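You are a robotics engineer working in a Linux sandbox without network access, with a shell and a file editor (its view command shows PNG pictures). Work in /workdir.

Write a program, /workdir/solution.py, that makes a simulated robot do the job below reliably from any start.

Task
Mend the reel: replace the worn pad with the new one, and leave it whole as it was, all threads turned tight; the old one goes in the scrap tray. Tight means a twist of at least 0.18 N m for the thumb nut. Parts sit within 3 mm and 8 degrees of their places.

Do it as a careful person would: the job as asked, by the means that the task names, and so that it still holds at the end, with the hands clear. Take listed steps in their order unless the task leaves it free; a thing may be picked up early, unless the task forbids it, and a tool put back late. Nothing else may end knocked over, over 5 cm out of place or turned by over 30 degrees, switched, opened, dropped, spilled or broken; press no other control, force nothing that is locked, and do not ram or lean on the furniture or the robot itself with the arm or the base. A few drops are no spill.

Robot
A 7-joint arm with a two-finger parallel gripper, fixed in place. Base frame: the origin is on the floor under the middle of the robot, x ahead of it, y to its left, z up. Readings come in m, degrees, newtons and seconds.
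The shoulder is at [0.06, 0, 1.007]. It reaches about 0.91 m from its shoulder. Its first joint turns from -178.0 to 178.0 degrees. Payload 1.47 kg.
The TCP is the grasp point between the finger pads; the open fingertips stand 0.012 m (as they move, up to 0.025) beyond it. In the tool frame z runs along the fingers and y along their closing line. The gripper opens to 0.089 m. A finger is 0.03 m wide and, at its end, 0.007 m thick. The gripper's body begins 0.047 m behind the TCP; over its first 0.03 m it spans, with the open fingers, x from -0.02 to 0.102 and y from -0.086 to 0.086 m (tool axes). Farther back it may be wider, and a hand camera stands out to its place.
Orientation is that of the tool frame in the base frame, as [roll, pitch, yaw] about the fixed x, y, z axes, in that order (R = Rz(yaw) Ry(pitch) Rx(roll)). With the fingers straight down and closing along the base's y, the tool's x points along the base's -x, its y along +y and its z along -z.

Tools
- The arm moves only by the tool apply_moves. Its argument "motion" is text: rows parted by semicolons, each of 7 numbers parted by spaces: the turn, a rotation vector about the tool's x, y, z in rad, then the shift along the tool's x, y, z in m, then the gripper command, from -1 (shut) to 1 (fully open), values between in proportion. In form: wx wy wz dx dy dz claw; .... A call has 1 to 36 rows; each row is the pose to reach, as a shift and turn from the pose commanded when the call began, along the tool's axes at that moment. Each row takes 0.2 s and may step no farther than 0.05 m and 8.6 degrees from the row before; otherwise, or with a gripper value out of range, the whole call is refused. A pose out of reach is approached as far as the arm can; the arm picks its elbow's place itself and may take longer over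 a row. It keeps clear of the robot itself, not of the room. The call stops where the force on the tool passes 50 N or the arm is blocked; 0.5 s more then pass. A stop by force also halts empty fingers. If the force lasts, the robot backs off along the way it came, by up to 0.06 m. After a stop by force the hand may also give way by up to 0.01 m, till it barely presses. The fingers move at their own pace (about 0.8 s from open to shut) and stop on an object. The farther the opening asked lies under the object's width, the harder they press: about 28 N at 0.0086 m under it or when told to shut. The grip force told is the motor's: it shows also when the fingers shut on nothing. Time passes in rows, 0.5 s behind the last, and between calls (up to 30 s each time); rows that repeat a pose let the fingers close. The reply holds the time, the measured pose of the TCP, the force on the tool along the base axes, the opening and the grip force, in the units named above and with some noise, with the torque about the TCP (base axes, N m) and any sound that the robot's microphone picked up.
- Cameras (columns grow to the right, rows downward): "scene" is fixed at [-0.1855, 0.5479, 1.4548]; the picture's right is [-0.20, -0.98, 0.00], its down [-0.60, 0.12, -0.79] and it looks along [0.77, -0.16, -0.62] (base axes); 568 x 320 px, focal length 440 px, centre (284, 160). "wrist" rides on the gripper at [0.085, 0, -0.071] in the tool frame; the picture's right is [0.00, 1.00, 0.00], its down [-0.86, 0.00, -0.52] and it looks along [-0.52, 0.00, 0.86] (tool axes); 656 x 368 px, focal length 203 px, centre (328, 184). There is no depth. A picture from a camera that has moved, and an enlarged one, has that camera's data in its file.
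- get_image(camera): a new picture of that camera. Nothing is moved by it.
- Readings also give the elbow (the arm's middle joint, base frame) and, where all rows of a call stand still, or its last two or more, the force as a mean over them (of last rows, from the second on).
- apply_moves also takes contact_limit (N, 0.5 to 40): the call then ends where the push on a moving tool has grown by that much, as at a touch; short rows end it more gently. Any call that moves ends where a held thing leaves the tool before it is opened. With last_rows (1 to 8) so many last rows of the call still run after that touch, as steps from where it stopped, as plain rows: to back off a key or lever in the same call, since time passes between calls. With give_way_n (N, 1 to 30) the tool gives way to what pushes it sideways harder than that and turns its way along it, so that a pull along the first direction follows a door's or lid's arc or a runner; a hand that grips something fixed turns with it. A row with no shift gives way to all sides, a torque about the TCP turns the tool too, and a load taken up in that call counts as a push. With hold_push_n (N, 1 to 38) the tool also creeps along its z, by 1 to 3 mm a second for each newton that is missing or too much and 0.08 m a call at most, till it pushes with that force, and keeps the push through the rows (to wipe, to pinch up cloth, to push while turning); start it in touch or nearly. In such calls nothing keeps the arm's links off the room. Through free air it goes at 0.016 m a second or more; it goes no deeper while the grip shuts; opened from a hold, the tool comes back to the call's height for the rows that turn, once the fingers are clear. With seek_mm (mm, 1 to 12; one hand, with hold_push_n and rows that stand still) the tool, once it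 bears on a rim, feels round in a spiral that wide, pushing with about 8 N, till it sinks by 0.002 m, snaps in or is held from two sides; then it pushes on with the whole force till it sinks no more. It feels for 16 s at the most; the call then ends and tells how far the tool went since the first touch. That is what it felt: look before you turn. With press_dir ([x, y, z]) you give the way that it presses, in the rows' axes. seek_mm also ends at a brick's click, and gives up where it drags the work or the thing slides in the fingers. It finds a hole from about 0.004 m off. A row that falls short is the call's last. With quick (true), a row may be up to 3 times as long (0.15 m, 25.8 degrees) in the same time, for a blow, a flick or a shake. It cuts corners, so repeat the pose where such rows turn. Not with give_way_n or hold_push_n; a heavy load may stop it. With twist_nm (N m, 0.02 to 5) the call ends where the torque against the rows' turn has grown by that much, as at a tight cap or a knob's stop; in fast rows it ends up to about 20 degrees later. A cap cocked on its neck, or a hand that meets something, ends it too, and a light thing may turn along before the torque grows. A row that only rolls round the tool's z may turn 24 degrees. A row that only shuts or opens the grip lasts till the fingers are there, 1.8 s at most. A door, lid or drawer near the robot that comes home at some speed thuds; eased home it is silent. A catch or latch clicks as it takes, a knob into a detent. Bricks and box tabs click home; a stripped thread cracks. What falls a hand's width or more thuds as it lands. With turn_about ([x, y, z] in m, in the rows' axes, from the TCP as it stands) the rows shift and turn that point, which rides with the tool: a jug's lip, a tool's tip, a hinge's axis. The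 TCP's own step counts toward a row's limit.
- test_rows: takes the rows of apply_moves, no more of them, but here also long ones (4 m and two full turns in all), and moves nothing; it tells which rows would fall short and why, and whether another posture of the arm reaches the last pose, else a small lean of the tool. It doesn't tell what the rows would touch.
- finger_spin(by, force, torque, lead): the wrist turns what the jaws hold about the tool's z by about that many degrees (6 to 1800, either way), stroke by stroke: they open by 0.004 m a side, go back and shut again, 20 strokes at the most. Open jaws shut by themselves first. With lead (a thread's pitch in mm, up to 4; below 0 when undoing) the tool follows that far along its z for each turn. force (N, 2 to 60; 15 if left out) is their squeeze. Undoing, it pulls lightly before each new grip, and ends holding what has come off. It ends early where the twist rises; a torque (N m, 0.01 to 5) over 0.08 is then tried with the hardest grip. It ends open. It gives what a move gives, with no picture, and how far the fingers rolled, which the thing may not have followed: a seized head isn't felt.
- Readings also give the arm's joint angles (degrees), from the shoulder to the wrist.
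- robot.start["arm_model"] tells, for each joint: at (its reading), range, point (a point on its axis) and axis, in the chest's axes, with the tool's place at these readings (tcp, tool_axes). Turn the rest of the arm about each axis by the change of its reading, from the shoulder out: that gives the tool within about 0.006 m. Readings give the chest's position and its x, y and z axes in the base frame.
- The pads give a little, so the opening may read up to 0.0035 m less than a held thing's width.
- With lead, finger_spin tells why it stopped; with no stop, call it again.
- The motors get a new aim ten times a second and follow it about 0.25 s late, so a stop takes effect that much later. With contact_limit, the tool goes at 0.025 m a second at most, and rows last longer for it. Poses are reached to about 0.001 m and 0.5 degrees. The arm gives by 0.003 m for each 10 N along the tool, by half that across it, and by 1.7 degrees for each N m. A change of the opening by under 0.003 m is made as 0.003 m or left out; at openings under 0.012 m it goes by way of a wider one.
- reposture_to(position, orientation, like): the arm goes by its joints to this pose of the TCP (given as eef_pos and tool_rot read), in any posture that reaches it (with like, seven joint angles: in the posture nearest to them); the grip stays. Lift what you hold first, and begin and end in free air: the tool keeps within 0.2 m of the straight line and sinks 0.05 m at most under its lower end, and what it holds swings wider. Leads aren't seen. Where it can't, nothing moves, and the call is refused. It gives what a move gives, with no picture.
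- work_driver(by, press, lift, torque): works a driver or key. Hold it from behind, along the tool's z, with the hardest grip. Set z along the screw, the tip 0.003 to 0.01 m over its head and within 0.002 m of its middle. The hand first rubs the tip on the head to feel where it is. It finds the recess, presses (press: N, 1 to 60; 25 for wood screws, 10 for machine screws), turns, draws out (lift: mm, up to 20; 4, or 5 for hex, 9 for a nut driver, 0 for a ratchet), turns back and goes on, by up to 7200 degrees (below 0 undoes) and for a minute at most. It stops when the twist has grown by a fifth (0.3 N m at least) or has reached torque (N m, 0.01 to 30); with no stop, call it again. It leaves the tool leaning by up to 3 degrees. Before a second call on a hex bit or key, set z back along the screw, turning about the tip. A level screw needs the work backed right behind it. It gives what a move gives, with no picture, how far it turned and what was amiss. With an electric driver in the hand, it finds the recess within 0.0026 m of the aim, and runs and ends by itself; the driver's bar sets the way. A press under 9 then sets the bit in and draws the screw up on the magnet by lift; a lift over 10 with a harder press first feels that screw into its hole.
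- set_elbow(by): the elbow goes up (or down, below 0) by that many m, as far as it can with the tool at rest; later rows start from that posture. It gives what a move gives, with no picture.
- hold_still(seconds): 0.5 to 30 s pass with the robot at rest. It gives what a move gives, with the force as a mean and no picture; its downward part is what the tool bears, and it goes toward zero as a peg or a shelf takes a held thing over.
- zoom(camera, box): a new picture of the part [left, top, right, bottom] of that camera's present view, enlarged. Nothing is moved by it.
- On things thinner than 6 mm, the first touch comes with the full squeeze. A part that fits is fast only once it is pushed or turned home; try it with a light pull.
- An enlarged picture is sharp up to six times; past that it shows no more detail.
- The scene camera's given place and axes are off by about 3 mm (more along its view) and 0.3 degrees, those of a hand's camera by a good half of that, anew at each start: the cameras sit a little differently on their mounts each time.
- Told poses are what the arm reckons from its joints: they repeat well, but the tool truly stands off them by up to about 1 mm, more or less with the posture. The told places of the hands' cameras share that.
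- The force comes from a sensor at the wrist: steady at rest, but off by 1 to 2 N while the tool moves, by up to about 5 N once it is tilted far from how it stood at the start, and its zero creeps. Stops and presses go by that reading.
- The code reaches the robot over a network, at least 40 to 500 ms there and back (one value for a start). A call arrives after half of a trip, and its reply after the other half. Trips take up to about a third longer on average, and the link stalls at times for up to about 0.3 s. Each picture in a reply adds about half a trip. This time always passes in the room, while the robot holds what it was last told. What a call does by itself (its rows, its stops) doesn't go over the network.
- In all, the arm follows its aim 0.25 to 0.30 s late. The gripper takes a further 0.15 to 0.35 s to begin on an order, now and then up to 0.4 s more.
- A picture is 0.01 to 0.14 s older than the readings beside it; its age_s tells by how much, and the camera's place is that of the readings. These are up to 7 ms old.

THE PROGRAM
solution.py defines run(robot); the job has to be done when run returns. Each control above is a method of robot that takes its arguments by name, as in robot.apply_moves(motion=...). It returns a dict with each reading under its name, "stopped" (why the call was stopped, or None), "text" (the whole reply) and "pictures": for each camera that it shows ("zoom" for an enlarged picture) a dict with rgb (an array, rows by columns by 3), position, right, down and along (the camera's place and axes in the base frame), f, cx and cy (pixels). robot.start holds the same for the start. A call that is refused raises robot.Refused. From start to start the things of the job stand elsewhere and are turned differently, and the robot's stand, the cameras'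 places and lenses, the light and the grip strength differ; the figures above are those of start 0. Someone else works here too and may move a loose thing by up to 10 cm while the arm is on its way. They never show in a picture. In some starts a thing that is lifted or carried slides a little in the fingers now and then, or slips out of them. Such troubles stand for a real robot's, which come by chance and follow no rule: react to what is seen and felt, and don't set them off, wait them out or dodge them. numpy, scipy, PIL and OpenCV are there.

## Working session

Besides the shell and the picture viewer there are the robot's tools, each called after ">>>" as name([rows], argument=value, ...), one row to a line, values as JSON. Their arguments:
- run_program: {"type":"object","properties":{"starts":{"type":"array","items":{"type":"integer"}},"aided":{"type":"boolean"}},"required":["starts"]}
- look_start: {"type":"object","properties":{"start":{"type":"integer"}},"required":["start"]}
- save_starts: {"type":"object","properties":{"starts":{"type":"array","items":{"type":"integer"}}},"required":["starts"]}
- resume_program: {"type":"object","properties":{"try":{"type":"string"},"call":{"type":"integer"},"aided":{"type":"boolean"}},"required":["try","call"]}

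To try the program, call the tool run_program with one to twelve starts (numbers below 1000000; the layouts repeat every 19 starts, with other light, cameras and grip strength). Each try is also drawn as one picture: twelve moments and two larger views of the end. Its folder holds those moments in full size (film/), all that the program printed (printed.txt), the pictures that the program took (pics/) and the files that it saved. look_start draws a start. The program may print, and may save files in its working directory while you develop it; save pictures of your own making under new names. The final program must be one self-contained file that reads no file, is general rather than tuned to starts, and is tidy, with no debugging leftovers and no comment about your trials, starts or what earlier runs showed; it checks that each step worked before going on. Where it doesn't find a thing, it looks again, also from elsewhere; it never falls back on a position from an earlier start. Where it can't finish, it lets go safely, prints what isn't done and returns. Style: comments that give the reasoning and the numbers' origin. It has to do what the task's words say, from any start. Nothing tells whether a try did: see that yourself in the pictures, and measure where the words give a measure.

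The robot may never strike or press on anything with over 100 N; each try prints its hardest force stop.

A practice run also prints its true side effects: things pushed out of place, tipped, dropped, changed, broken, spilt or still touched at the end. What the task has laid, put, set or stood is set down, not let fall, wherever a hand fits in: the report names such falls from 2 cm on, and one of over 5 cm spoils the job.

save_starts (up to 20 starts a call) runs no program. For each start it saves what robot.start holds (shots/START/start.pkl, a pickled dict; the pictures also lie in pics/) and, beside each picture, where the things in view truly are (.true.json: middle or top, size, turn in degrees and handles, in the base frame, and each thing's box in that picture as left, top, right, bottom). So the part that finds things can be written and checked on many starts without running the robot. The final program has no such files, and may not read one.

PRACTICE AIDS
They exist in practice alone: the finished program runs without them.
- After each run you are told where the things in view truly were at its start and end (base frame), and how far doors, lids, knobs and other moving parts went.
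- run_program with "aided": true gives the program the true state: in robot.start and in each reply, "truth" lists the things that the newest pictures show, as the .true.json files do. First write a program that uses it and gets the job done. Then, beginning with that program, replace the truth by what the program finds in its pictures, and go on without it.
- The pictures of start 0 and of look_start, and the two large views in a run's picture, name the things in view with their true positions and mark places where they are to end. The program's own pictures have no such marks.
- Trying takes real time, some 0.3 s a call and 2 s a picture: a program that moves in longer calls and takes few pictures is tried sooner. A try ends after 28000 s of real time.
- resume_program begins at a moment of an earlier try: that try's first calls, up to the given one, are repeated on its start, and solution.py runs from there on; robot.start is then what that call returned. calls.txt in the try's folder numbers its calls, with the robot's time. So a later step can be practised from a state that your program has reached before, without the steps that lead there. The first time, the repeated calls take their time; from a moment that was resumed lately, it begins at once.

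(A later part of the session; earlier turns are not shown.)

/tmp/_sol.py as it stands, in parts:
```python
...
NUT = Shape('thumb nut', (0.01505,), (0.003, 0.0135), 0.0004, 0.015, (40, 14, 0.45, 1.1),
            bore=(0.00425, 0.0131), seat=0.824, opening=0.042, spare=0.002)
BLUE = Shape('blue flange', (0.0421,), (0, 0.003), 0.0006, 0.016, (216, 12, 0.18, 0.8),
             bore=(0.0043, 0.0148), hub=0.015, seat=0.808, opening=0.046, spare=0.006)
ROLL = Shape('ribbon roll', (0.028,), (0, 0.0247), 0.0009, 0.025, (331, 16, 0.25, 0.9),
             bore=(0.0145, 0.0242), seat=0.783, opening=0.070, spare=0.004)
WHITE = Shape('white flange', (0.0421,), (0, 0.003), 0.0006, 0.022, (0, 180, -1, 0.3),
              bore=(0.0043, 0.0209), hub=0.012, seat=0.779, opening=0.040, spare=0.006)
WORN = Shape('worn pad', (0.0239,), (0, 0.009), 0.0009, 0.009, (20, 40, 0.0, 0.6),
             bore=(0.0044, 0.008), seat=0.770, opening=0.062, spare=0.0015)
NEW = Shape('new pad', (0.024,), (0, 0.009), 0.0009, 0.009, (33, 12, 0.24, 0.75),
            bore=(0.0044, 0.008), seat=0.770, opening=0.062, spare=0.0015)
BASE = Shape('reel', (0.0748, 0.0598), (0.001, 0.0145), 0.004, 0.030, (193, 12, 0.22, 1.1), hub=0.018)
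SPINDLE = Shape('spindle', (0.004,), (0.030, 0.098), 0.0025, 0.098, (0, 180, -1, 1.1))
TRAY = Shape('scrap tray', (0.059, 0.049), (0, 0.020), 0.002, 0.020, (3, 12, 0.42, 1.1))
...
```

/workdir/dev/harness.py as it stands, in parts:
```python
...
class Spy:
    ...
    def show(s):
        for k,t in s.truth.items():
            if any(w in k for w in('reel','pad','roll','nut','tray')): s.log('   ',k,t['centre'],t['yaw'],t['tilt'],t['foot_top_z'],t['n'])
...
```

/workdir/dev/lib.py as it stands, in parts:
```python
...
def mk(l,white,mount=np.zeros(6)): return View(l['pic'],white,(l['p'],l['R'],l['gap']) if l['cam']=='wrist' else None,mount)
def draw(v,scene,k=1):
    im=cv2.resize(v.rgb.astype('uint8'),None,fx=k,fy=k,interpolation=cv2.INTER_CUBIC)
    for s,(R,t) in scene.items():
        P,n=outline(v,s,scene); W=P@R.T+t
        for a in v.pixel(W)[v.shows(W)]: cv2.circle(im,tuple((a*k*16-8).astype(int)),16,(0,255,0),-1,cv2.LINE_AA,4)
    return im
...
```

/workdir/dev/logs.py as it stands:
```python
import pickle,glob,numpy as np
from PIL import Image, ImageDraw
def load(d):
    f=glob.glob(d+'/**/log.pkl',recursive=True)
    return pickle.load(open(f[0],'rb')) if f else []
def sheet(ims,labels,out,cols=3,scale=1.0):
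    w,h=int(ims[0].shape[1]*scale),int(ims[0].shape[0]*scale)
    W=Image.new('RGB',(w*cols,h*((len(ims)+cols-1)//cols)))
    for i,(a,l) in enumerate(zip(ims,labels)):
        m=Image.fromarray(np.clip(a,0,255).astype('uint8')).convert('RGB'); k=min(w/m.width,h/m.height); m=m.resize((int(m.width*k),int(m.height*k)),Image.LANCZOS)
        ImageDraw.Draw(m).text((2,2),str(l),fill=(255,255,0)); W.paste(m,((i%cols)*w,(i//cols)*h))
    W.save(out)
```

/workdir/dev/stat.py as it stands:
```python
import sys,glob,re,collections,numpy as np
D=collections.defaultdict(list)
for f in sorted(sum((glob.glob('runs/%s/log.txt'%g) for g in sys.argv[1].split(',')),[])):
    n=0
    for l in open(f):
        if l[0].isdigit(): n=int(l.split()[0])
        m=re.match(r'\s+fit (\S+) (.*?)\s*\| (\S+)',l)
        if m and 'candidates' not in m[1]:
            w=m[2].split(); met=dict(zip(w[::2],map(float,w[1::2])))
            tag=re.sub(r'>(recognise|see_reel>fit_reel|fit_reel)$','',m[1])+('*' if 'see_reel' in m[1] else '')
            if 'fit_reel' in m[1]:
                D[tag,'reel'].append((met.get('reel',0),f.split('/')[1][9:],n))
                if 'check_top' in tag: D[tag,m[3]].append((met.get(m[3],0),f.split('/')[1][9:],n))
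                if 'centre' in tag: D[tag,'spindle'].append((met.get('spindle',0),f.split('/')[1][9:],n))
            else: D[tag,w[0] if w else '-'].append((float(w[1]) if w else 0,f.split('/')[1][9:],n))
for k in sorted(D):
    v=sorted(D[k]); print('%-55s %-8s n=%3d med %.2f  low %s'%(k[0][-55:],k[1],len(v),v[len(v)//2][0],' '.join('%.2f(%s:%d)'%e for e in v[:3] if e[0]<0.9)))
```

>>> run_program(starts=[70,69,8], aided=true)

```text
start 70: the program ran to its end; ended at 304 s after 247 calls; force stops 0; side effects: none; picture: runs/015_start70/film.png
truly, at the start (base frame, m): reel base middle [0.507, 0.503, 0.789], turned -63.0 degrees; new pad middle [0.669, 0.216, 0.744], turned -130.0 degrees; white reel flange middle [0.507, 0.503, 0.79], turned -63.0 degrees; satin ribbon roll middle [0.507, 0.503, 0.795], turned -63.0 degrees; blue reel flange middle [0.507, 0.503, 0.816], turned -63.0 degrees; thumb nut middle [0.507, 0.503, 0.831], turned -63.0 degrees; scrap tray top [0.666, 0.394, 0.744], turned -50.0 degrees
truly, at the end (base frame, m): reel base middle [0.507, 0.503, 0.789], turned -63.0 degrees; new pad middle [0.669, 0.216, 0.744], turned -130.0 degrees; white reel flange middle [0.507, 0.503, 0.79], turned -63.0 degrees; satin ribbon roll middle [0.507, 0.503, 0.795], turned -63.0 degrees; blue reel flange middle [0.507, 0.503, 0.816], turned -63.0 degrees; thumb nut middle [0.507, 0.503, 0.831], turned -34.0 degrees; scrap tray top [0.666, 0.394, 0.744], turned -50.0 degrees; scrap tray middle [0.666, 0.394, 0.75], turned -50.0 degrees; leaflet middle [0.616, 0.723, 0.873], turned -53.0 degrees; thread mast middle [0.262, 0.785, 0.835], turned -135.0 degrees; mast block middle [0.262, 0.785, 0.76], turned -45.0 degrees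; green serger cone middle [0.141, 0.665, 0.787], turned -135.0 degrees
EXC KeyError('end') ['run:1354', 'run:1293', 'persist:1262', 'exp:1382']
real min 56

start 69: the program ran to its end; ended at 339 s after 247 calls; force stops 0; side effects: none; picture: runs/015_start69/film.png
truly, at the start (base frame, m): reel base middle [0.344, 0.293, 0.789], turned -109.0 degrees; new pad middle [0.385, 0.135, 0.744], turned -138.0 degrees; white reel flange middle [0.344, 0.293, 0.79], turned -109.0 degrees; satin ribbon roll middle [0.344, 0.293, 0.795], turned -109.0 degrees; blue reel flange middle [0.344, 0.293, 0.816], turned -109.0 degrees; thumb nut middle [0.344, 0.293, 0.831], turned -109.0 degrees; scrap tray top [0.59, 0.234, 0.744], turned -41.0 degrees; green serger cone middle [0.0, 0.594, 0.787], turned -135.0 degrees; thread mast middle [0.12, 0.714, 0.835], turned -135.0 degrees
truly, at the end (base frame, m): reel base middle [0.344, 0.293, 0.789], turned -109.0 degrees; new pad middle [0.385, 0.135, 0.744], turned -138.0 degrees; white reel flange middle [0.344, 0.293, 0.79], turned -109.0 degrees; satin ribbon roll middle [0.344, 0.293, 0.795], turned -109.0 degrees; blue reel flange middle [0.344, 0.293, 0.816], turned -109.0 degrees; thumb nut middle [0.344, 0.293, 0.831], turned -80.0 degrees; scrap tray top [0.59, 0.234, 0.744], turned -41.0 degrees; scrap tray middle [0.59, 0.234, 0.75], turned -41.0 degrees; leaflet middle [0.614, 0.535, 0.873], turned -49.0 degrees; leaf pair middle [0.619, 0.018, 0.744], turned -70.0 degrees; flower center middle [0.562, -0.032, 0.748], turned -135.0 degrees; pink blossom middle [0.693, 0.085, 0.744], turned -135.0 degrees
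EXC KeyError('end') ['run:1354', 'run:1293', 'persist:1262', 'exp:1382']
real min 66

start 8: the program ran to its end; ended at 293 s after 247 calls; force stops 0; side effects: none; picture: runs/015_start8/film.png
truly, at the start (base frame, m): reel base middle [0.342, 0.54, 0.789], turned -27.0 degrees; new pad middle [0.408, 0.364, 0.744], turned -92.0 degrees; white reel flange middle [0.342, 0.54, 0.79], turned -27.0 degrees; satin ribbon roll middle [0.342, 0.54, 0.795], turned -27.0 degrees; blue reel flange middle [0.342, 0.54, 0.816], turned -27.0 degrees; thumb nut middle [0.342, 0.54, 0.831], turned -27.0 degrees; scrap tray top [0.552, 0.29, 0.744], turned -35.0 degrees; flower center middle [0.597, 0.074, 0.748], turned -135.0 degrees; scrap tray middle [0.552, 0.29, 0.75], turned -35.0 degrees; leaf pair middle [0.654, 0.124, 0.744], turned -70.0 degrees; leaf pair middle [0.651, 0.014, 0.744], turned -35.0 degrees
truly, at the end (base frame, m): reel base middle [0.342, 0.54, 0.789], turned -27.0 degrees; new pad middle [0.408, 0.364, 0.744], turned -92.0 degrees; white reel flange middle [0.342, 0.54, 0.79], turned -27.0 degrees; satin ribbon roll middle [0.342, 0.54, 0.795], turned -27.0 degrees; blue reel flange middle [0.342, 0.54, 0.816], turned -27.0 degrees; thumb nut middle [0.342, 0.54, 0.831], turned -14.0 degrees; scrap tray top [0.552, 0.29, 0.744], turned -35.0 degrees; leaflet middle [0.55, 0.664, 0.873], turned -38.0 degrees; scrap tray middle [0.552, 0.29, 0.75], turned -35.0 degrees; mast block middle [0.155, 0.82, 0.76], turned -45.0 degrees; green serger cone middle [0.035, 0.7, 0.787], turned -135.0 degrees; yellow serger cone middle [0.021, 0.827, 0.787], turned -135.0 degrees
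EXC KeyError('end') ['run:1354', 'run:1293', 'persist:1262', 'exp:1382']
real min 52
```

```bash
cd /workdir && head -14 runs/015_start70/log.txt | grep -v "fit\|get_im" | cut -c1-200; grep -A14 "TQ grip" runs/015_start69/log.txt | cut -c1-200 | head -16; for s in 69 8; do echo == $s; grep "^TQ" runs/015_start$s/log.txt | cut -c4- | sed 's/base.*gap/g/'; grep -A3 " finger_spin" runs/015_start$s/log.txt | cut -c1-420|head -1; done
```

```text
1 [5s] reposture_to {'position': [0.3911, 0.014, 1.1146], 'orientation': [180, 0, 122.42121226868784], 'like': [2.42121226868785, 0, 0, 100, 0, 80, -120]} t 2.5 [0.3909, 0.0143, 1.1143] [-179.8, 0.0, 
2 [8s] mv14  t 6.2 [0.4118, 0.4028, 1.0611] [-179.9, -0.1, -156.2] F [0.4, 0.3, -0.6] T [-0.03, 0.05, -0.01] gap 0.0889 0.1 J [32, 12, 20, 88, -4, 81, -152]  
4 [5s] mv2  t 8.7 [0.4621, 0.3568, 1.0608] [179.9, 0.2, -163.2] F [-0.3, 0.0, 0.0] T [0.0, -0.05, -0.01] gap 0.0889 0.0 J [27, 12, 17, 87, -3, 81, -153]  
6 [3s] mv4  t 10.5 [0.3687, 0.4407, 1.061] [180.0, 0.1, -150.1] F [0.4, -0.2, -0.3] T [0.04, 0.05, -0.01] gap 0.0889 0.2 J [35, 13, 23, 87, -5, 81, -152]  
8 [8s] mv7  t 15.5 [0.5083, 0.5024, 0.9012] [180.0, 0.4, -154.1] F [-0.2, 0.1, -0.3] T [-0.01, -0.03, 0.0] gap 0.0889 0.1 J [38, 47, 19, 62, -14, 73, -151]  
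9 zoom 
10 [3s] mv5  t 17.5 [0.509, 0.5029, 0.9013] [180.0, -0.1, 100.7] F [-0.1, -0.1, -0.2] T [0.02, -0.01, -0.01] gap 0.0889 0.0 J [47, 46, 3, 60, -2, 73, -52]  
11 zoom 
12 [4s] mv5  t 19.5 [0.5092, 0.5026, 0.9005] [-179.8, 0.0, -4.4] F [-0.1, 0.5, -0.2] T [-0.08, -0.01, -0.02] gap 0.0889 0.1 J [57, 47, -16, 61, 12, 74, 47]  
13 zoom 
TQ grip hand 46.2 nut -109.0 base -109.0 blue -109.0 gap 0.0281 T 0.06 [0.07, 0.09, 0.11]
time_s: 34.8
eef_pos: [0.3439, 0.2932, 0.8504]
tool_rot: [179.9, 0.1, 46.3]
contact_force: [-0.1, 0.1, 0.0]
mean force: [-0.01, 0.11, 0.19]
ft_torque: [0.05, 0.02, 0.11]
finger_gap: 0.0281
gripper_force: 27.3
joint angles: [69.3, -1.3, -23.3, 139.4, -0.9, 41.9, 0.4]
elbow: [0.0939, 0.0319, 1.3012]
chest position: [0.0001, 0.0, 1.0068]
chest axes: [[1.0, 0.0, 0.0], [0.0, 1.0, 0.0], [0.0, 0.0, 1.0]]
24 [14s] mv1  t 35.9 [0.344, 0.2933, 0.8504] [179.9, 0.1, 47.9] F [-0.1, 0.4, 0.2] T [0.03, 0.0, -0.22] gap 0.0281 28.2 J [69, -1, -23, 139, -1, 42, -1]  
25 [21s] hold_still {'seconds': 0.5} t 37.2 [0.344, 0.2933, 0.8504] [179.9, 0.1, 47.9] F [0.2, 0.4, 0.0] T [0.02, 0.0, -0.19] gap 0.0281 27.6 J [69, -1, -23, 139, -1, 42, -1]  
== 69
grip hand 46.2 nut -109.0 g 0.0281 T 0.06 [0.07, 0.09, 0.11]
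undo hand 47.9 nut -109.0 g 0.0281 T -0.22 [-0.19, -0.17, -0.15]
undo hand 50.4 nut -106.0 g 0.0278 T -0.23 [-0.19, -0.17, -0.13]
undo hand 53.1 nut -104.0 g 0.0278 T -0.25 [-0.2, -0.17, -0.12]
undo hand 55.7 nut -101.0 g 0.0278 T -0.21 [-0.16, -0.15, -0.15]
undo hand 58.0 nut -99.0 g 0.0278 T -0.19 [-0.14, -0.13, -0.11]
undo hand 60.4 nut -97.0 g 0.0278 T -0.17 [-0.15, -0.14, -0.14]
undo hand 63.0 nut -94.0 g 0.0278 T -0.15 [-0.12, -0.12, -0.12]
undo hand 65.7 nut -92.0 g 0.0278 T -0.13 [-0.11, -0.11, -0.11]
undo hand 68.4 nut -89.0 g 0.0278 T -0.09 [-0.08, -0.07, -0.07]
undo hand 70.9 nut -86.0 g 0.0278 T -0.07 [-0.06, -0.06, -0.06]
undo hand 73.4 nut -84.0 g 0.0278 T -0.05 [-0.04, -0.02, -0.02]
undo hand 75.8 nut -82.0 g 0.0278 T -0.03 [-0.02, -0.02, -0.01]
do hand 73.5 nut -84.0 g 0.0278 T 0.06 [0.06, 0.06, 0.06]
do hand 71.2 nut -86.0 g 0.0278 T 0.08 [0.08, 0.08, 0.07]
do hand 68.7 nut -89.0 g 0.0278 T 0.11 [0.11, 0.11, 0.09]
do hand 66.0 nut -92.0 g 0.0278 T 0.12 [0.1, 0.09, 0.09]
do hand 63.7 nut -94.0 g 0.0278 T 0.16 [0.12, 0.11, 0.1]
do hand 61.3 nut -96.0 g 0.0278 T 0.18 [0.18, 0.16, 0.18]
do hand 59.0 nut -99.0 g 0.0278 T 0.2 [0.17, 0.2, 0.19]
do hand 56.6 nut -101.0 g 0.0278 T 0.22 [0.22, 0.17, 0.15]
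do hand 53.9 nut -103.0 g 0.0278 T 0.24 [0.23, 0.23, 0.17]
do hand 51.5 nut -106.0 g 0.0278 T 0.24 [0.24, 0.2, 0.19]
do hand 48.9 nut -108.0 g 0.0278 T 0.25 [0.24, 0.24, 0.24]
do hand 47.0 nut -109.0 g 0.0281 T 0.56 [0.53, 0.47, 0.51]
do hand 44.6 nut -109.0 g 0.0285 T 0.54 [0.54, 0.52, 0.55]
do hand 41.9 nut -109.0 g 0.0289 T 0.48 [0.4, 0.43, 0.36]
do hand 39.2 nut -110.0 g 0.0292 T 0.5 [0.45, 0.42, 0.38]
do hand 36.7 nut -110.0 g 0.0292 T 0.42 [0.41, 0.36, 0.33]
open hand 36.1 nut -110.0 g 0.0425 T 0.01 [0.01, 0.02, 0.01]
undo hand 38.1 nut -109.0 g 0.0292 T -0.06 [-0.03, -0.02, -0.02]
undo hand 40.8 nut -110.0 g 0.0289 T -0.03 [-0.02, -0.01, 0.0]
undo hand 43.4 nut -110.0 g 0.0285 T 0.06 [0.1, 0.11, 0.12]
undo hand 45.9 nut -110.0 g 0.0281 T 0.07 [0.09, 0.1, 0.11]
undo hand 47.9 nut -109.0 g 0.0281 T -0.24 [-0.21, -0.18, -0.13]
undo hand 50.2 nut -107.0 g 0.0278 T -0.23 [-0.22, -0.16, -0.19]
undo hand 52.8 nut -104.0 g 0.0278 T -0.25 [-0.21, -0.25, -0.21]
undo hand 55.6 nut -101.0 g 0.0278 T -0.22 [-0.19, -0.17, -0.16]
undo hand 58.0 nut -99.0 g 0.0278 T -0.2 [-0.16, -0.16, -0.15]
undo hand 60.4 nut -97.0 g 0.0278 T -0.18 [-0.15, -0.13, -0.13]
undo hand 63.1 nut -94.0 g 0.0278 T -0.14 [-0.11, -0.11, -0.1]
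undo hand 65.5 nut -92.0 g 0.0278 T -0.12 [-0.11, -0.1, -0.1]
spun hand 47.3 nut -109.0 g 0.0422 T 0.01 [0.01, 0.01, 0.01]
undo hand 49.6 nut -107.0 g 0.0278 T -0.24 [-0.23, -0.23, -0.15]
undo hand 52.1 nut -105.0 g 0.0278 T -0.23 [-0.17, -0.19, -0.17]
undo hand 54.5 nut -102.0 g 0.0278 T -0.22 [-0.19, -0.17, -0.17]
undo hand 57.0 nut -100.0 g 0.0278 T -0.2 [-0.18, -0.19, -0.16]
undo hand 59.9 nut -97.0 g 0.0278 T -0.17 [-0.15, -0.14, -0.11]
undo hand 62.5 nut -95.0 g 0.0278 T -0.16 [-0.12, -0.12, -0.12]
undo hand 64.6 nut -93.0 g 0.0278 T -0.12 [-0.11, -0.1, -0.1]
undo hand 67.3 nut -90.0 g 0.0278 T -0.1 [-0.09, -0.09, -0.09]
undo hand 70.0 nut -87.0 g 0.0278 T -0.09 [-0.06, -0.06, -0.06]
undo hand 72.5 nut -85.0 g 0.0278 T -0.06 [-0.05, -0.05, -0.04]
undo hand 74.9 nut -83.0 g 0.0278 T -0.04 [-0.02, -0.02, -0.02]
undo hand 77.4 nut -80.0 g 0.0278 T 0.0 [0.01, 0.01, 0.01]
192 [118s] finger_spin {'by': 90, 'torque': 0.3, 'lead': 1.25} t 266.8 [0.3444, 0.2937, 0.8508] [179.9, 0.0, 47.3] F [0.2, -0.4, -0.3] T [0.06, 0.04, 0.01] gap 0.0422 0.1 J [64, -1, -19, 139, -1, 42, -1] STOP t at the wrist rose to the torque asked for ['fingers rolled: 10.0', 'strokes: 2']
== 8
grip hand 62.4 nut -27.0 g 0.03 T -0.01 [-0.01, -0.01, 0.0]
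undo hand 64.5 nut -25.0 g 0.03 T -0.25 [-0.23, -0.21, -0.19]
undo hand 67.0 nut -22.0 g 0.03 T -0.22 [-0.19, -0.18, -0.18]
undo hand 69.7 nut -21.0 g 0.03 T -0.22 [-0.2, -0.18, -0.16]
undo hand 72.0 nut -21.0 g 0.03 T -0.22 [-0.19, -0.19, -0.17]
undo hand 74.6 nut -21.0 g 0.0296 T -0.18 [-0.15, -0.15, -0.13]
undo hand 77.3 nut -21.0 g 0.0296 T -0.12 [-0.11, -0.09, -0.08]
undo hand 79.7 nut -21.0 g 0.0292 T -0.1 [-0.09, -0.08, -0.06]
undo hand 82.3 nut -21.0 g 0.0292 T -0.06 [-0.04, -0.04, -0.03]
undo hand 85.0 nut -21.0 g 0.0288 T -0.04 [-0.01, -0.01, -0.01]
undo hand 87.5 nut -21.0 g 0.0284 T 0.04 [0.06, 0.07, 0.08]
undo hand 89.9 nut -21.0 g 0.028 T -0.01 [0.0, 0.02, 0.03]
undo hand 91.8 nut -19.0 g 0.028 T -0.24 [-0.19, -0.16, -0.23]
do hand 90.5 nut -22.0 g 0.0276 T 0.22 [0.22, 0.19, 0.19]
do hand 88.1 nut -24.0 g 0.0276 T 0.24 [0.21, 0.2, 0.2]
do hand 85.5 nut -27.0 g 0.0276 T 0.25 [0.22, 0.2, 0.21]
do hand 83.6 nut -27.0 g 0.028 T 0.56 [0.51, 0.49, 0.49]
do hand 80.8 nut -27.0 g 0.0284 T 0.53 [0.53, 0.51, 0.48]
do hand 78.2 nut -27.0 g 0.0288 T 0.46 [0.46, 0.43, 0.38]
do hand 75.9 nut -27.0 g 0.0292 T 0.44 [0.39, 0.43, 0.37]
do hand 73.1 nut -27.0 g 0.0296 T 0.4 [0.33, 0.38, 0.35]
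do hand 70.7 nut -27.0 g 0.0296 T 0.36 [0.36, 0.36, 0.33]
do hand 68.1 nut -27.0 g 0.0296 T 0.32 [0.31, 0.28, 0.29]
do hand 65.5 nut -27.0 g 0.03 T 0.26 [0.25, 0.24, 0.24]
do hand 62.9 nut -27.0 g 0.03 T 0.24 [0.17, 0.17, 0.16]
do hand 60.6 nut -27.0 g 0.03 T 0.23 [0.22, 0.19, 0.2]
do hand 57.9 nut -27.0 g 0.0296 T 0.19 [0.16, 0.14, 0.14]
do hand 55.4 nut -27.0 g 0.0296 T 0.13 [0.11, 0.11, 0.09]
do hand 52.5 nut -27.0 g 0.0292 T 0.09 [0.08, 0.06, 0.05]
open hand 52.5 nut -27.0 g 0.0416 T -0.01 [-0.01, -0.01, -0.01]
undo hand 54.5 nut -25.0 g 0.0292 T -0.25 [-0.24, -0.25, -0.25]
undo hand 56.9 nut -22.0 g 0.0292 T -0.25 [-0.24, -0.23, -0.21]
undo hand 59.5 nut -20.0 g 0.0292 T -0.24 [-0.24, -0.23, -0.22]
undo hand 62.0 nut -17.0 g 0.0292 T -0.21 [-0.19, -0.18, -0.18]
undo hand 64.7 nut -15.0 g 0.0292 T -0.2 [-0.17, -0.18, -0.18]
undo hand 67.2 nut -12.0 g 0.0292 T -0.17 [-0.17, -0.16, -0.16]
undo hand 69.6 nut -10.0 g 0.0292 T -0.14 [-0.13, -0.12, -0.12]
undo hand 72.2 nut -7.0 g 0.0292 T -0.11 [-0.09, -0.09, -0.1]
undo hand 74.9 nut -4.0 g 0.0292 T -0.09 [-0.08, -0.09, -0.08]
undo hand 77.3 nut -2.0 g 0.0292 T -0.05 [-0.04, -0.04, -0.04]
undo hand 80.1 nut 1.0 g 0.0292 T -0.04 [-0.04, -0.04, -0.04]
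undo hand 82.3 nut 3.0 g 0.0292 T -0.03 [-0.02, -0.03, -0.03]
spun hand 68.5 nut -27.0 g 0.0408 T -0.01 [-0.01, -0.01, -0.01]
undo hand 70.7 nut -27.0 g 0.0296 T -0.16 [-0.13, -0.12, -0.12]
undo hand 73.2 nut -27.0 g 0.0296 T -0.11 [-0.09, -0.08, -0.06]
undo hand 75.8 nut -27.0 g 0.0292 T -0.07 [-0.06, -0.05, -0.04]
undo hand 78.2 nut -27.0 g 0.0288 T -0.04 [-0.02, -0.02, -0.02]
undo hand 81.0 nut -27.0 g 0.0284 T 0.04 [0.05, 0.06, 0.08]
undo hand 83.4 nut -27.0 g 0.028 T 0.05 [0.07, 0.08, 0.1]
undo hand 85.5 nut -26.0 g 0.028 T -0.26 [-0.25, -0.21, -0.19]
undo hand 87.8 nut -24.0 g 0.0276 T -0.26 [-0.25, -0.22, -0.24]
undo hand 90.6 nut -21.0 g 0.0276 T -0.26 [-0.2, -0.2, -0.19]
undo hand 92.9 nut -19.0 g 0.0276 T -0.23 [-0.19, -0.2, -0.18]
undo hand 95.8 nut -16.0 g 0.0276 T -0.18 [-0.15, -0.15, -0.11]
undo hand 98.2 nut -14.0 g 0.0276 T -0.18 [-0.16, -0.14, -0.13]
192 [107s] finger_spin {'by': 90, 'torque': 0.3, 'lead': 1.25} t 231.7 [0.3427, 0.5409, 0.851] [179.9, -0.1, 68.5] F [0.2, 0.2, -0.3] T [-0.04, 0.04, -0.01] gap 0.044 0.1 J [66, 34, -4, 90, 3, 56, -8] STOP t at the wrist rose to the torque asked for ['fingers rolled: 30.0', 'strokes: 2']
```

```bash
cd /workdir && grep "^TQ" runs/015_start70/log.txt | cut -c4- | sed 's/base.*gap/g/' | sed -n '2,4p;22,28p'; seg(){ awk -v a=$2 -v b=$3 '$1 ~ /^[0-9]+$/ {p=($1>=a && $1<=b)} p' runs/$1/log.txt | grep -v "zoom $" | sed -E 's/\[[0-9]+s\] //; s/ t [0-9.]+//; s/T \[[^]]*\]//' | cut -c1-190; }; seg 013_start57 122 137 | head -28; python dev/stat.py '013_*' | grep "low 0" | grep -v spindle
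```

```text
undo hand 50.3 nut -61.0 g 0.0281 T -0.25 [-0.22, -0.18, -0.16]
undo hand 53.1 nut -59.0 g 0.0277 T -0.26 [-0.18, -0.2, -0.21]
undo hand 55.3 nut -56.0 g 0.0277 T -0.23 [-0.22, -0.24, -0.21]
do hand 56.4 nut -56.0 g 0.0277 T 0.23 [0.2, 0.21, 0.2]
do hand 53.9 nut -58.0 g 0.0277 T 0.23 [0.21, 0.18, 0.17]
do hand 51.4 nut -61.0 g 0.0277 T 0.23 [0.2, 0.18, 0.17]
do hand 49.0 nut -63.0 g 0.0277 T 0.24 [0.19, 0.2, 0.21]
do hand 47.1 nut -63.0 g 0.0281 T 0.56 [0.55, 0.52, 0.54]
do hand 44.5 nut -63.0 g 0.0285 T 0.54 [0.48, 0.48, 0.49]
do hand 41.9 nut -63.0 g 0.0289 T 0.46 [0.39, 0.42, 0.32]
      fit fetch>approach>confirm>recognise new 0.99 | new pad [0.644, 0.4355, 0.7398] tilt 0.0 
123 mv4  [0.6371, 0.4333, 0.7848] [179.9, 20.1, -168.3] F [-0.4, -0.2, -0.4]  gap 0.0617 0.1 j7 -134.8  
      fit fetch>approach>confirm>recognise new 1.00 | new pad [0.6441, 0.4353, 0.7398] tilt 0.1 
125 mv5 {'contact_limit': 4} [0.6366, 0.4334, 0.768] [180.0, 20.1, -168.2] F [-0.1, 0.0, -0.4]  gap 0.0617 0.1 j7 -134.2  
126 mv1  [0.6366, 0.4332, 0.768] [179.9, 20.0, -168.2] F [0.0, -0.1, -0.2]  gap 0.0468 28.1 j7 -134.2  
127 mv4 {'contact_limit': 6} [0.6367, 0.4338, 0.783] [179.9, 20.1, -168.2] F [-0.5, -0.3, -0.3]  gap 0.0468 27.6 j7 -134.7  
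      fit fetch>take>see_held new 0.99 | new pad [0.6442, 0.4354, 0.7548] tilt 0.3 
129 mv13  [0.448, 0.4604, 0.8801] [-179.9, 20.1, -155.6] F [0.2, -0.4, -0.6]  gap 0.0468 28.1 j7 -131.1  
130 mv13  [0.2212, 0.4925, 0.8147] [-179.9, 19.9, -133.7] F [-0.2, 0.2, -0.6]  gap 0.0468 27.0 j7 -117.4  
      fit park>carry>see_held new 1.00 | new pad [0.2261, 0.4985, 0.7867] tilt 0.5 
132 mv1  [0.22, 0.4918, 0.7885] [-179.9, 20.0, -133.7] F [0.4, -0.3, -0.3]  gap 0.0468 27.7 j7 -111.1  
133 mv7 {'contact_limit': 3} [0.2194, 0.4914, 0.7678] [-179.9, 19.9, -133.7] F [-0.1, 0.1, 0.4]  gap 0.0468 27.7 j7 -106.4 STOP in row 7: the force on the tool changed by as much as was aske
      fit park>set_down>see_held new 0.99 | new pad [0.2245, 0.4968, 0.7401] tilt 0.7 
135 mv1  [0.2204, 0.4909, 0.768] [-179.9, 19.9, -133.7] F [-0.2, 0.1, -0.1]  gap 0.0617 0.1 j7 -106.5  
136 mv3  [0.2202, 0.4907, 0.8852] [-180.0, 19.9, -133.7] F [-0.2, -0.2, 0.0]  gap 0.0617 0.1 j7 -131.6  
      fit park>set_down>confirm>recognise new 0.94 | new pad [0.2258, 0.4966, 0.7398] tilt 0.0 
PRINT Trying again: the new pad sat badly in the fingers.
    reel base [0.443, 0.56, 0.789] -80.0 0 [0.74, 0.838] 137
    new pad [0.226, 0.497, 0.744] -146.0 0 [0.74, 0.749] 137
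    white reel flange [0.353, 0.389, 0.751] -85.0 0 [0.74, 0.762] 137
    satin ribbon roll [0.452, 0.399, 0.752] -92.0 0 [0.74, 0.765] 137
    blue reel flange [0.298, 0.561, 0.748] -71.0 0 [0.74, 0.756] 137
    thumb nut [0.315, 0.471, 0.747] -32.0 0 [0.74, 0.755] 137
    scrap tray [0.602, 0.305, 0.75] -30.0 0 [0.74, 0.76] 137
    worn pad [0.601, 0.304, 0.748] 151.0 0 [0.744, 0.753] 137
fetch>approach>confirm                                  blue     n= 34 med 0.96  low 0.21(74:182) 0.34(74:182) 0.36(74:182)
fetch>approach>confirm                                  new      n= 29 med 0.97  low 0.80(66:117) 0.81(66:117) 0.81(66:117)
fetch>approach>confirm                                  white    n= 28 med 0.98  low 0.83(66:139) 0.83(66:139) 0.83(66:139)
park>set_down>confirm                                   white    n= 15 med 0.96  low 0.82(66:96) 0.83(66:96) 0.83(66:96)
park>set_down>see_held                                  white    n= 12 med 0.96  low 0.86(69:92)
prepare>calibrate                                       reel     n= 11 med 0.99  low 0.83(74:14)
put_on>centre*                                          reel     n= 45 med 1.00  low 0.89(58:138) 0.89(58:170)
put_on>check_top*                                       reel     n= 44 med 1.00  low 0.67(66:188)
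put_on>lower_to>see_held                                blue     n= 44 med 0.65  low 0.16(68:194) 0.18(68:194) 0.21(74:193)
reach_nut>check_top*                                    reel     n= 11 med 0.98  low 0.77(63:249) 0.88(68:255)
reach_nut>check_top*                                    thumb    n= 11 med 0.98  low 0.82(68:255)
scrap>confirm                                           scrap    n= 37 med 0.79  low 0.41(72:105) 0.44(66:107) 0.58(58:105)
scrap>set_down>confirm                                  worn     n= 33 med 0.86  low 0.55(66:113) 0.55(68:114) 0.60(66:113)
tighten>check_top*                                      reel     n= 11 med 0.98  low 0.73(63:247) 0.88(68:253) 0.89(66:240)
tighten>check_top*                                      thumb    n= 11 med 1.00  low 0.83(68:253)
tighten>put_on>centre*                                  reel     n= 11 med 1.00  low 0.76(66:200)
```

```bash
cd /workdir && cat > dev/show.py <<'E'
# show.py run:n,run:n,... [scale] [cols] : pictures with the fitted outlines of the best fit
import sys; sys.path.insert(0,'/workdir/dev')
from lib import *
SH={s.name:s for s in (NUT,BLUE,ROLL,WHITE,WORN,NEW,BASE,SPINDLE,TRAY)}
ims=[];lab=[];C={}
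for a in sys.argv[1].split(','):
  if ':' in a: d,a=a.split(':'); d=sorted(glob.glob('runs/*'+d))[-1]
  if d not in C: C[d]=load(d)
  for l in C[d]:
    if l['n']==int(a) and l['cam']=='wrist':
        v=mk(l,np.full(3,200.),l.get('mount',np.zeros(6)))
        f=max(l['fits'],key=lambda f:list(f.values())[0][1]) if l.get('fits') else {}
        ims.append(draw(v,{SH[k]:p for k,(p,m) in f.items()})); lab.append('%s %d %s'%(d[-4:],l['n'],' '.join('%s %.2f'%(k[:4],m) for k,(p,m) in f.items())))
sheet(ims,lab,'m1.png',int(sys.argv[3]) if len(sys.argv)>3 else 2,float(sys.argv[2]) if len(sys.argv)>2 else 1)
E
python dev/show.py 013_start66:188,139,013_start68:194,013_start63:247,013_start74:182,193 0.85; seg(){ awk -v a=$2 -v b=$3 '$1 ~ /^[0-9]+$/ {p=($1>=a && $1<=b)} p' runs/$1/log.txt | grep -v "zoom $" | sed -E 's/\[[0-9]+s\] //; s/ t [0-9.]+//; s/T \[[^]]*\]//' | cut -c1-170; }; seg 013_start74 171 194 | grep -v "^    [a-z]" | awk '!/see_held/ || c++<4' | head -50
```

```text
171 mv4 {'contact_limit': 6} [0.4545, 0.4599, 0.7862] [180.0, 0.1, -155.6] F [0.2, 0.3, -0.5]  gap 0.0293 27.8 j7 -146.8  
      fit fetch>take>see_held blue 1.00 | blue flange [0.4543, 0.46, 0.7558] tilt 0.4 
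173 mv11  [0.4353, 0.5261, 0.8826] [180.0, -0.2, -149.3] F [0.0, 0.2, -0.2]  gap 0.0 22.6 j7 -148.9 STOP in row 7: the held thing left the tool; the commanded pose is  
PRINT Trying again: the blue flange slipped out of the fingers.
174 mv1  [0.4352, 0.5261, 0.8826] [179.9, -0.1, -149.3] F [-0.1, 0.2, 0.0]  gap 0.0416 0.0 j7 -148.9  
175 mv1  [0.4353, 0.5261, 0.8851] [179.9, -0.1, -149.3] F [-0.1, 0.0, -0.2]  gap 0.0416 0.0 j7 -148.9  
176 mv1  [0.4354, 0.5253, 0.9142] [179.9, -0.2, -149.3] F [0.0, 0.3, 0.0]  gap 0.0416 0.0 j7 -149.3  
177 get_image 
      fit fetch>approach>whereabouts>candidates>recognise blue 0.58 | blue flange [0.4443, 0.5025, 0.74] tilt 0.0 
      fit fetch>approach>whereabouts>candidates>recognise blue 1.00 | blue flange [0.4429, 0.5021, 0.7477] tilt 11.2 
      fit fetch>approach>whereabouts>candidates>recognise blue 0.56 | blue flange [0.4403, 0.5034, 0.7525] tilt 5.7 
178 mv19  [0.4386, 0.5146, 0.8934] [179.9, 5.6, 69.4] F [0.1, 0.4, 0.3]  gap 0.0416 0.0 j7 -16.5  
179 mv19  [0.4447, 0.4959, 0.8858] [179.8, 11.3, -72.5] F [0.0, 0.3, 0.1]  gap 0.0416 0.1 j7 105.6  
      fit fetch>approach>confirm>recognise blue 0.40 | blue flange [0.4387, 0.5124, 0.74] tilt 0.0 
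      fit fetch>approach>confirm>recognise blue 0.40 | blue flange [0.4387, 0.5124, 0.74] tilt 0.0 
      fit fetch>approach>confirm>recognise blue 0.39 | blue flange [0.4387, 0.5124, 0.74] tilt 0.0 
      fit fetch>approach>confirm>recognise blue 0.38 | blue flange [0.4387, 0.5124, 0.74] tilt 0.0 
      fit fetch>approach>confirm>recognise blue 0.39 | blue flange [0.4387, 0.5124, 0.74] tilt 0.0 
      fit fetch>approach>confirm>recognise blue 0.98 | blue flange [0.4426, 0.5021, 0.7474] tilt 11.4 
181 mv3  [0.4454, 0.4975, 0.8069] [179.9, 11.3, -62.4] F [0.1, 0.1, 0.2]  gap 0.0456 0.0 j7 92.8  
      fit fetch>approach>confirm>recognise blue 0.39 | blue flange [0.4424, 0.5029, 0.74] tilt 0.0 
      fit fetch>approach>confirm>recognise blue 0.36 | blue flange [0.4424, 0.5029, 0.74] tilt 0.0 
      fit fetch>approach>confirm>recognise blue 0.40 | blue flange [0.4426, 0.5041, 0.7401] tilt 0.0 
      fit fetch>approach>confirm>recognise blue 0.34 | blue flange [0.4412, 0.5034, 0.74] tilt 0.0 
      fit fetch>approach>confirm>recognise blue 0.21 | blue flange [0.4416, 0.5016, 0.74] tilt 0.0 
      fit fetch>approach>confirm>recognise blue 0.96 | blue flange [0.4429, 0.502, 0.7476] tilt 11.2 
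183 mv8 {'contact_limit': 4} [0.446, 0.4969, 0.7778] [179.9, 11.3, -62.5] F [0.0, -0.1, -0.3]  gap 0.0456 0.1 j7 90.8  
184 mv1  [0.4461, 0.4969, 0.7781] [179.9, 11.3, -62.5] F [0.1, 0.1, -0.1]  gap 0.0289 27.4 j7 90.8  
185 mv4 {'contact_limit': 6} [0.4461, 0.4965, 0.7928] [180.0, 11.2, -62.5] F [0.0, 0.1, -0.6]  gap 0.0289 28.1 j7 91.5  
      fit fetch>take>see_held blue 0.99 | blue flange [0.444, 0.5021, 0.7627] tilt 11.5 
187 mv21  [0.4415, 0.5084, 0.8899] [179.9, 5.1, 88.1] F [0.1, 0.3, 0.0]  gap 0.0283 28.1 j7 -33.3  
188 mv21  [0.4144, 0.5959, 0.8901] [180.0, -0.2, -143.1] F [0.0, 0.1, -0.2]  gap 0.0283 27.6 j7 -150.4  
      fit put_on>centre>see_held blue 0.99 | blue flange [0.4147, 0.5957, 0.8599] tilt 0.3 
      fit put_on>centre>see_reel>fit_reel reel 1.00 white 1.00 ribbon 1.00 blue 1.00 | ribbon roll [0.4148, 0.5968, 0.783] tilt 0.0 reel [0.4146, 0.596] yaw 25.1
191 mv1  [0.4149, 0.596, 0.8735] [-180.0, -0.2, -143.3] F [0.2, 0.4, 0.0]  gap 0.0283 27.6 j7 -149.9  
192 mv10 {'contact_limit': 4} [0.4143, 0.5964, 0.8506] [-180.0, -0.2, -143.2] F [0.1, 0.2, -0.3]  gap 0.0279 28.4 j7 -149.5 STOP in row 8: the force on the tool changed b
      fit put_on>lower_to>see_held blue 0.89 | blue flange [0.4145, 0.5963, 0.8202] tilt 0.4 
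194 mv25  [0.414, 0.5962, 0.8496] [-179.9, -0.2, -143.2] F [0.3, 0.2, -0.4]  gap 0.0279 27.8 j7 -149.4  
```

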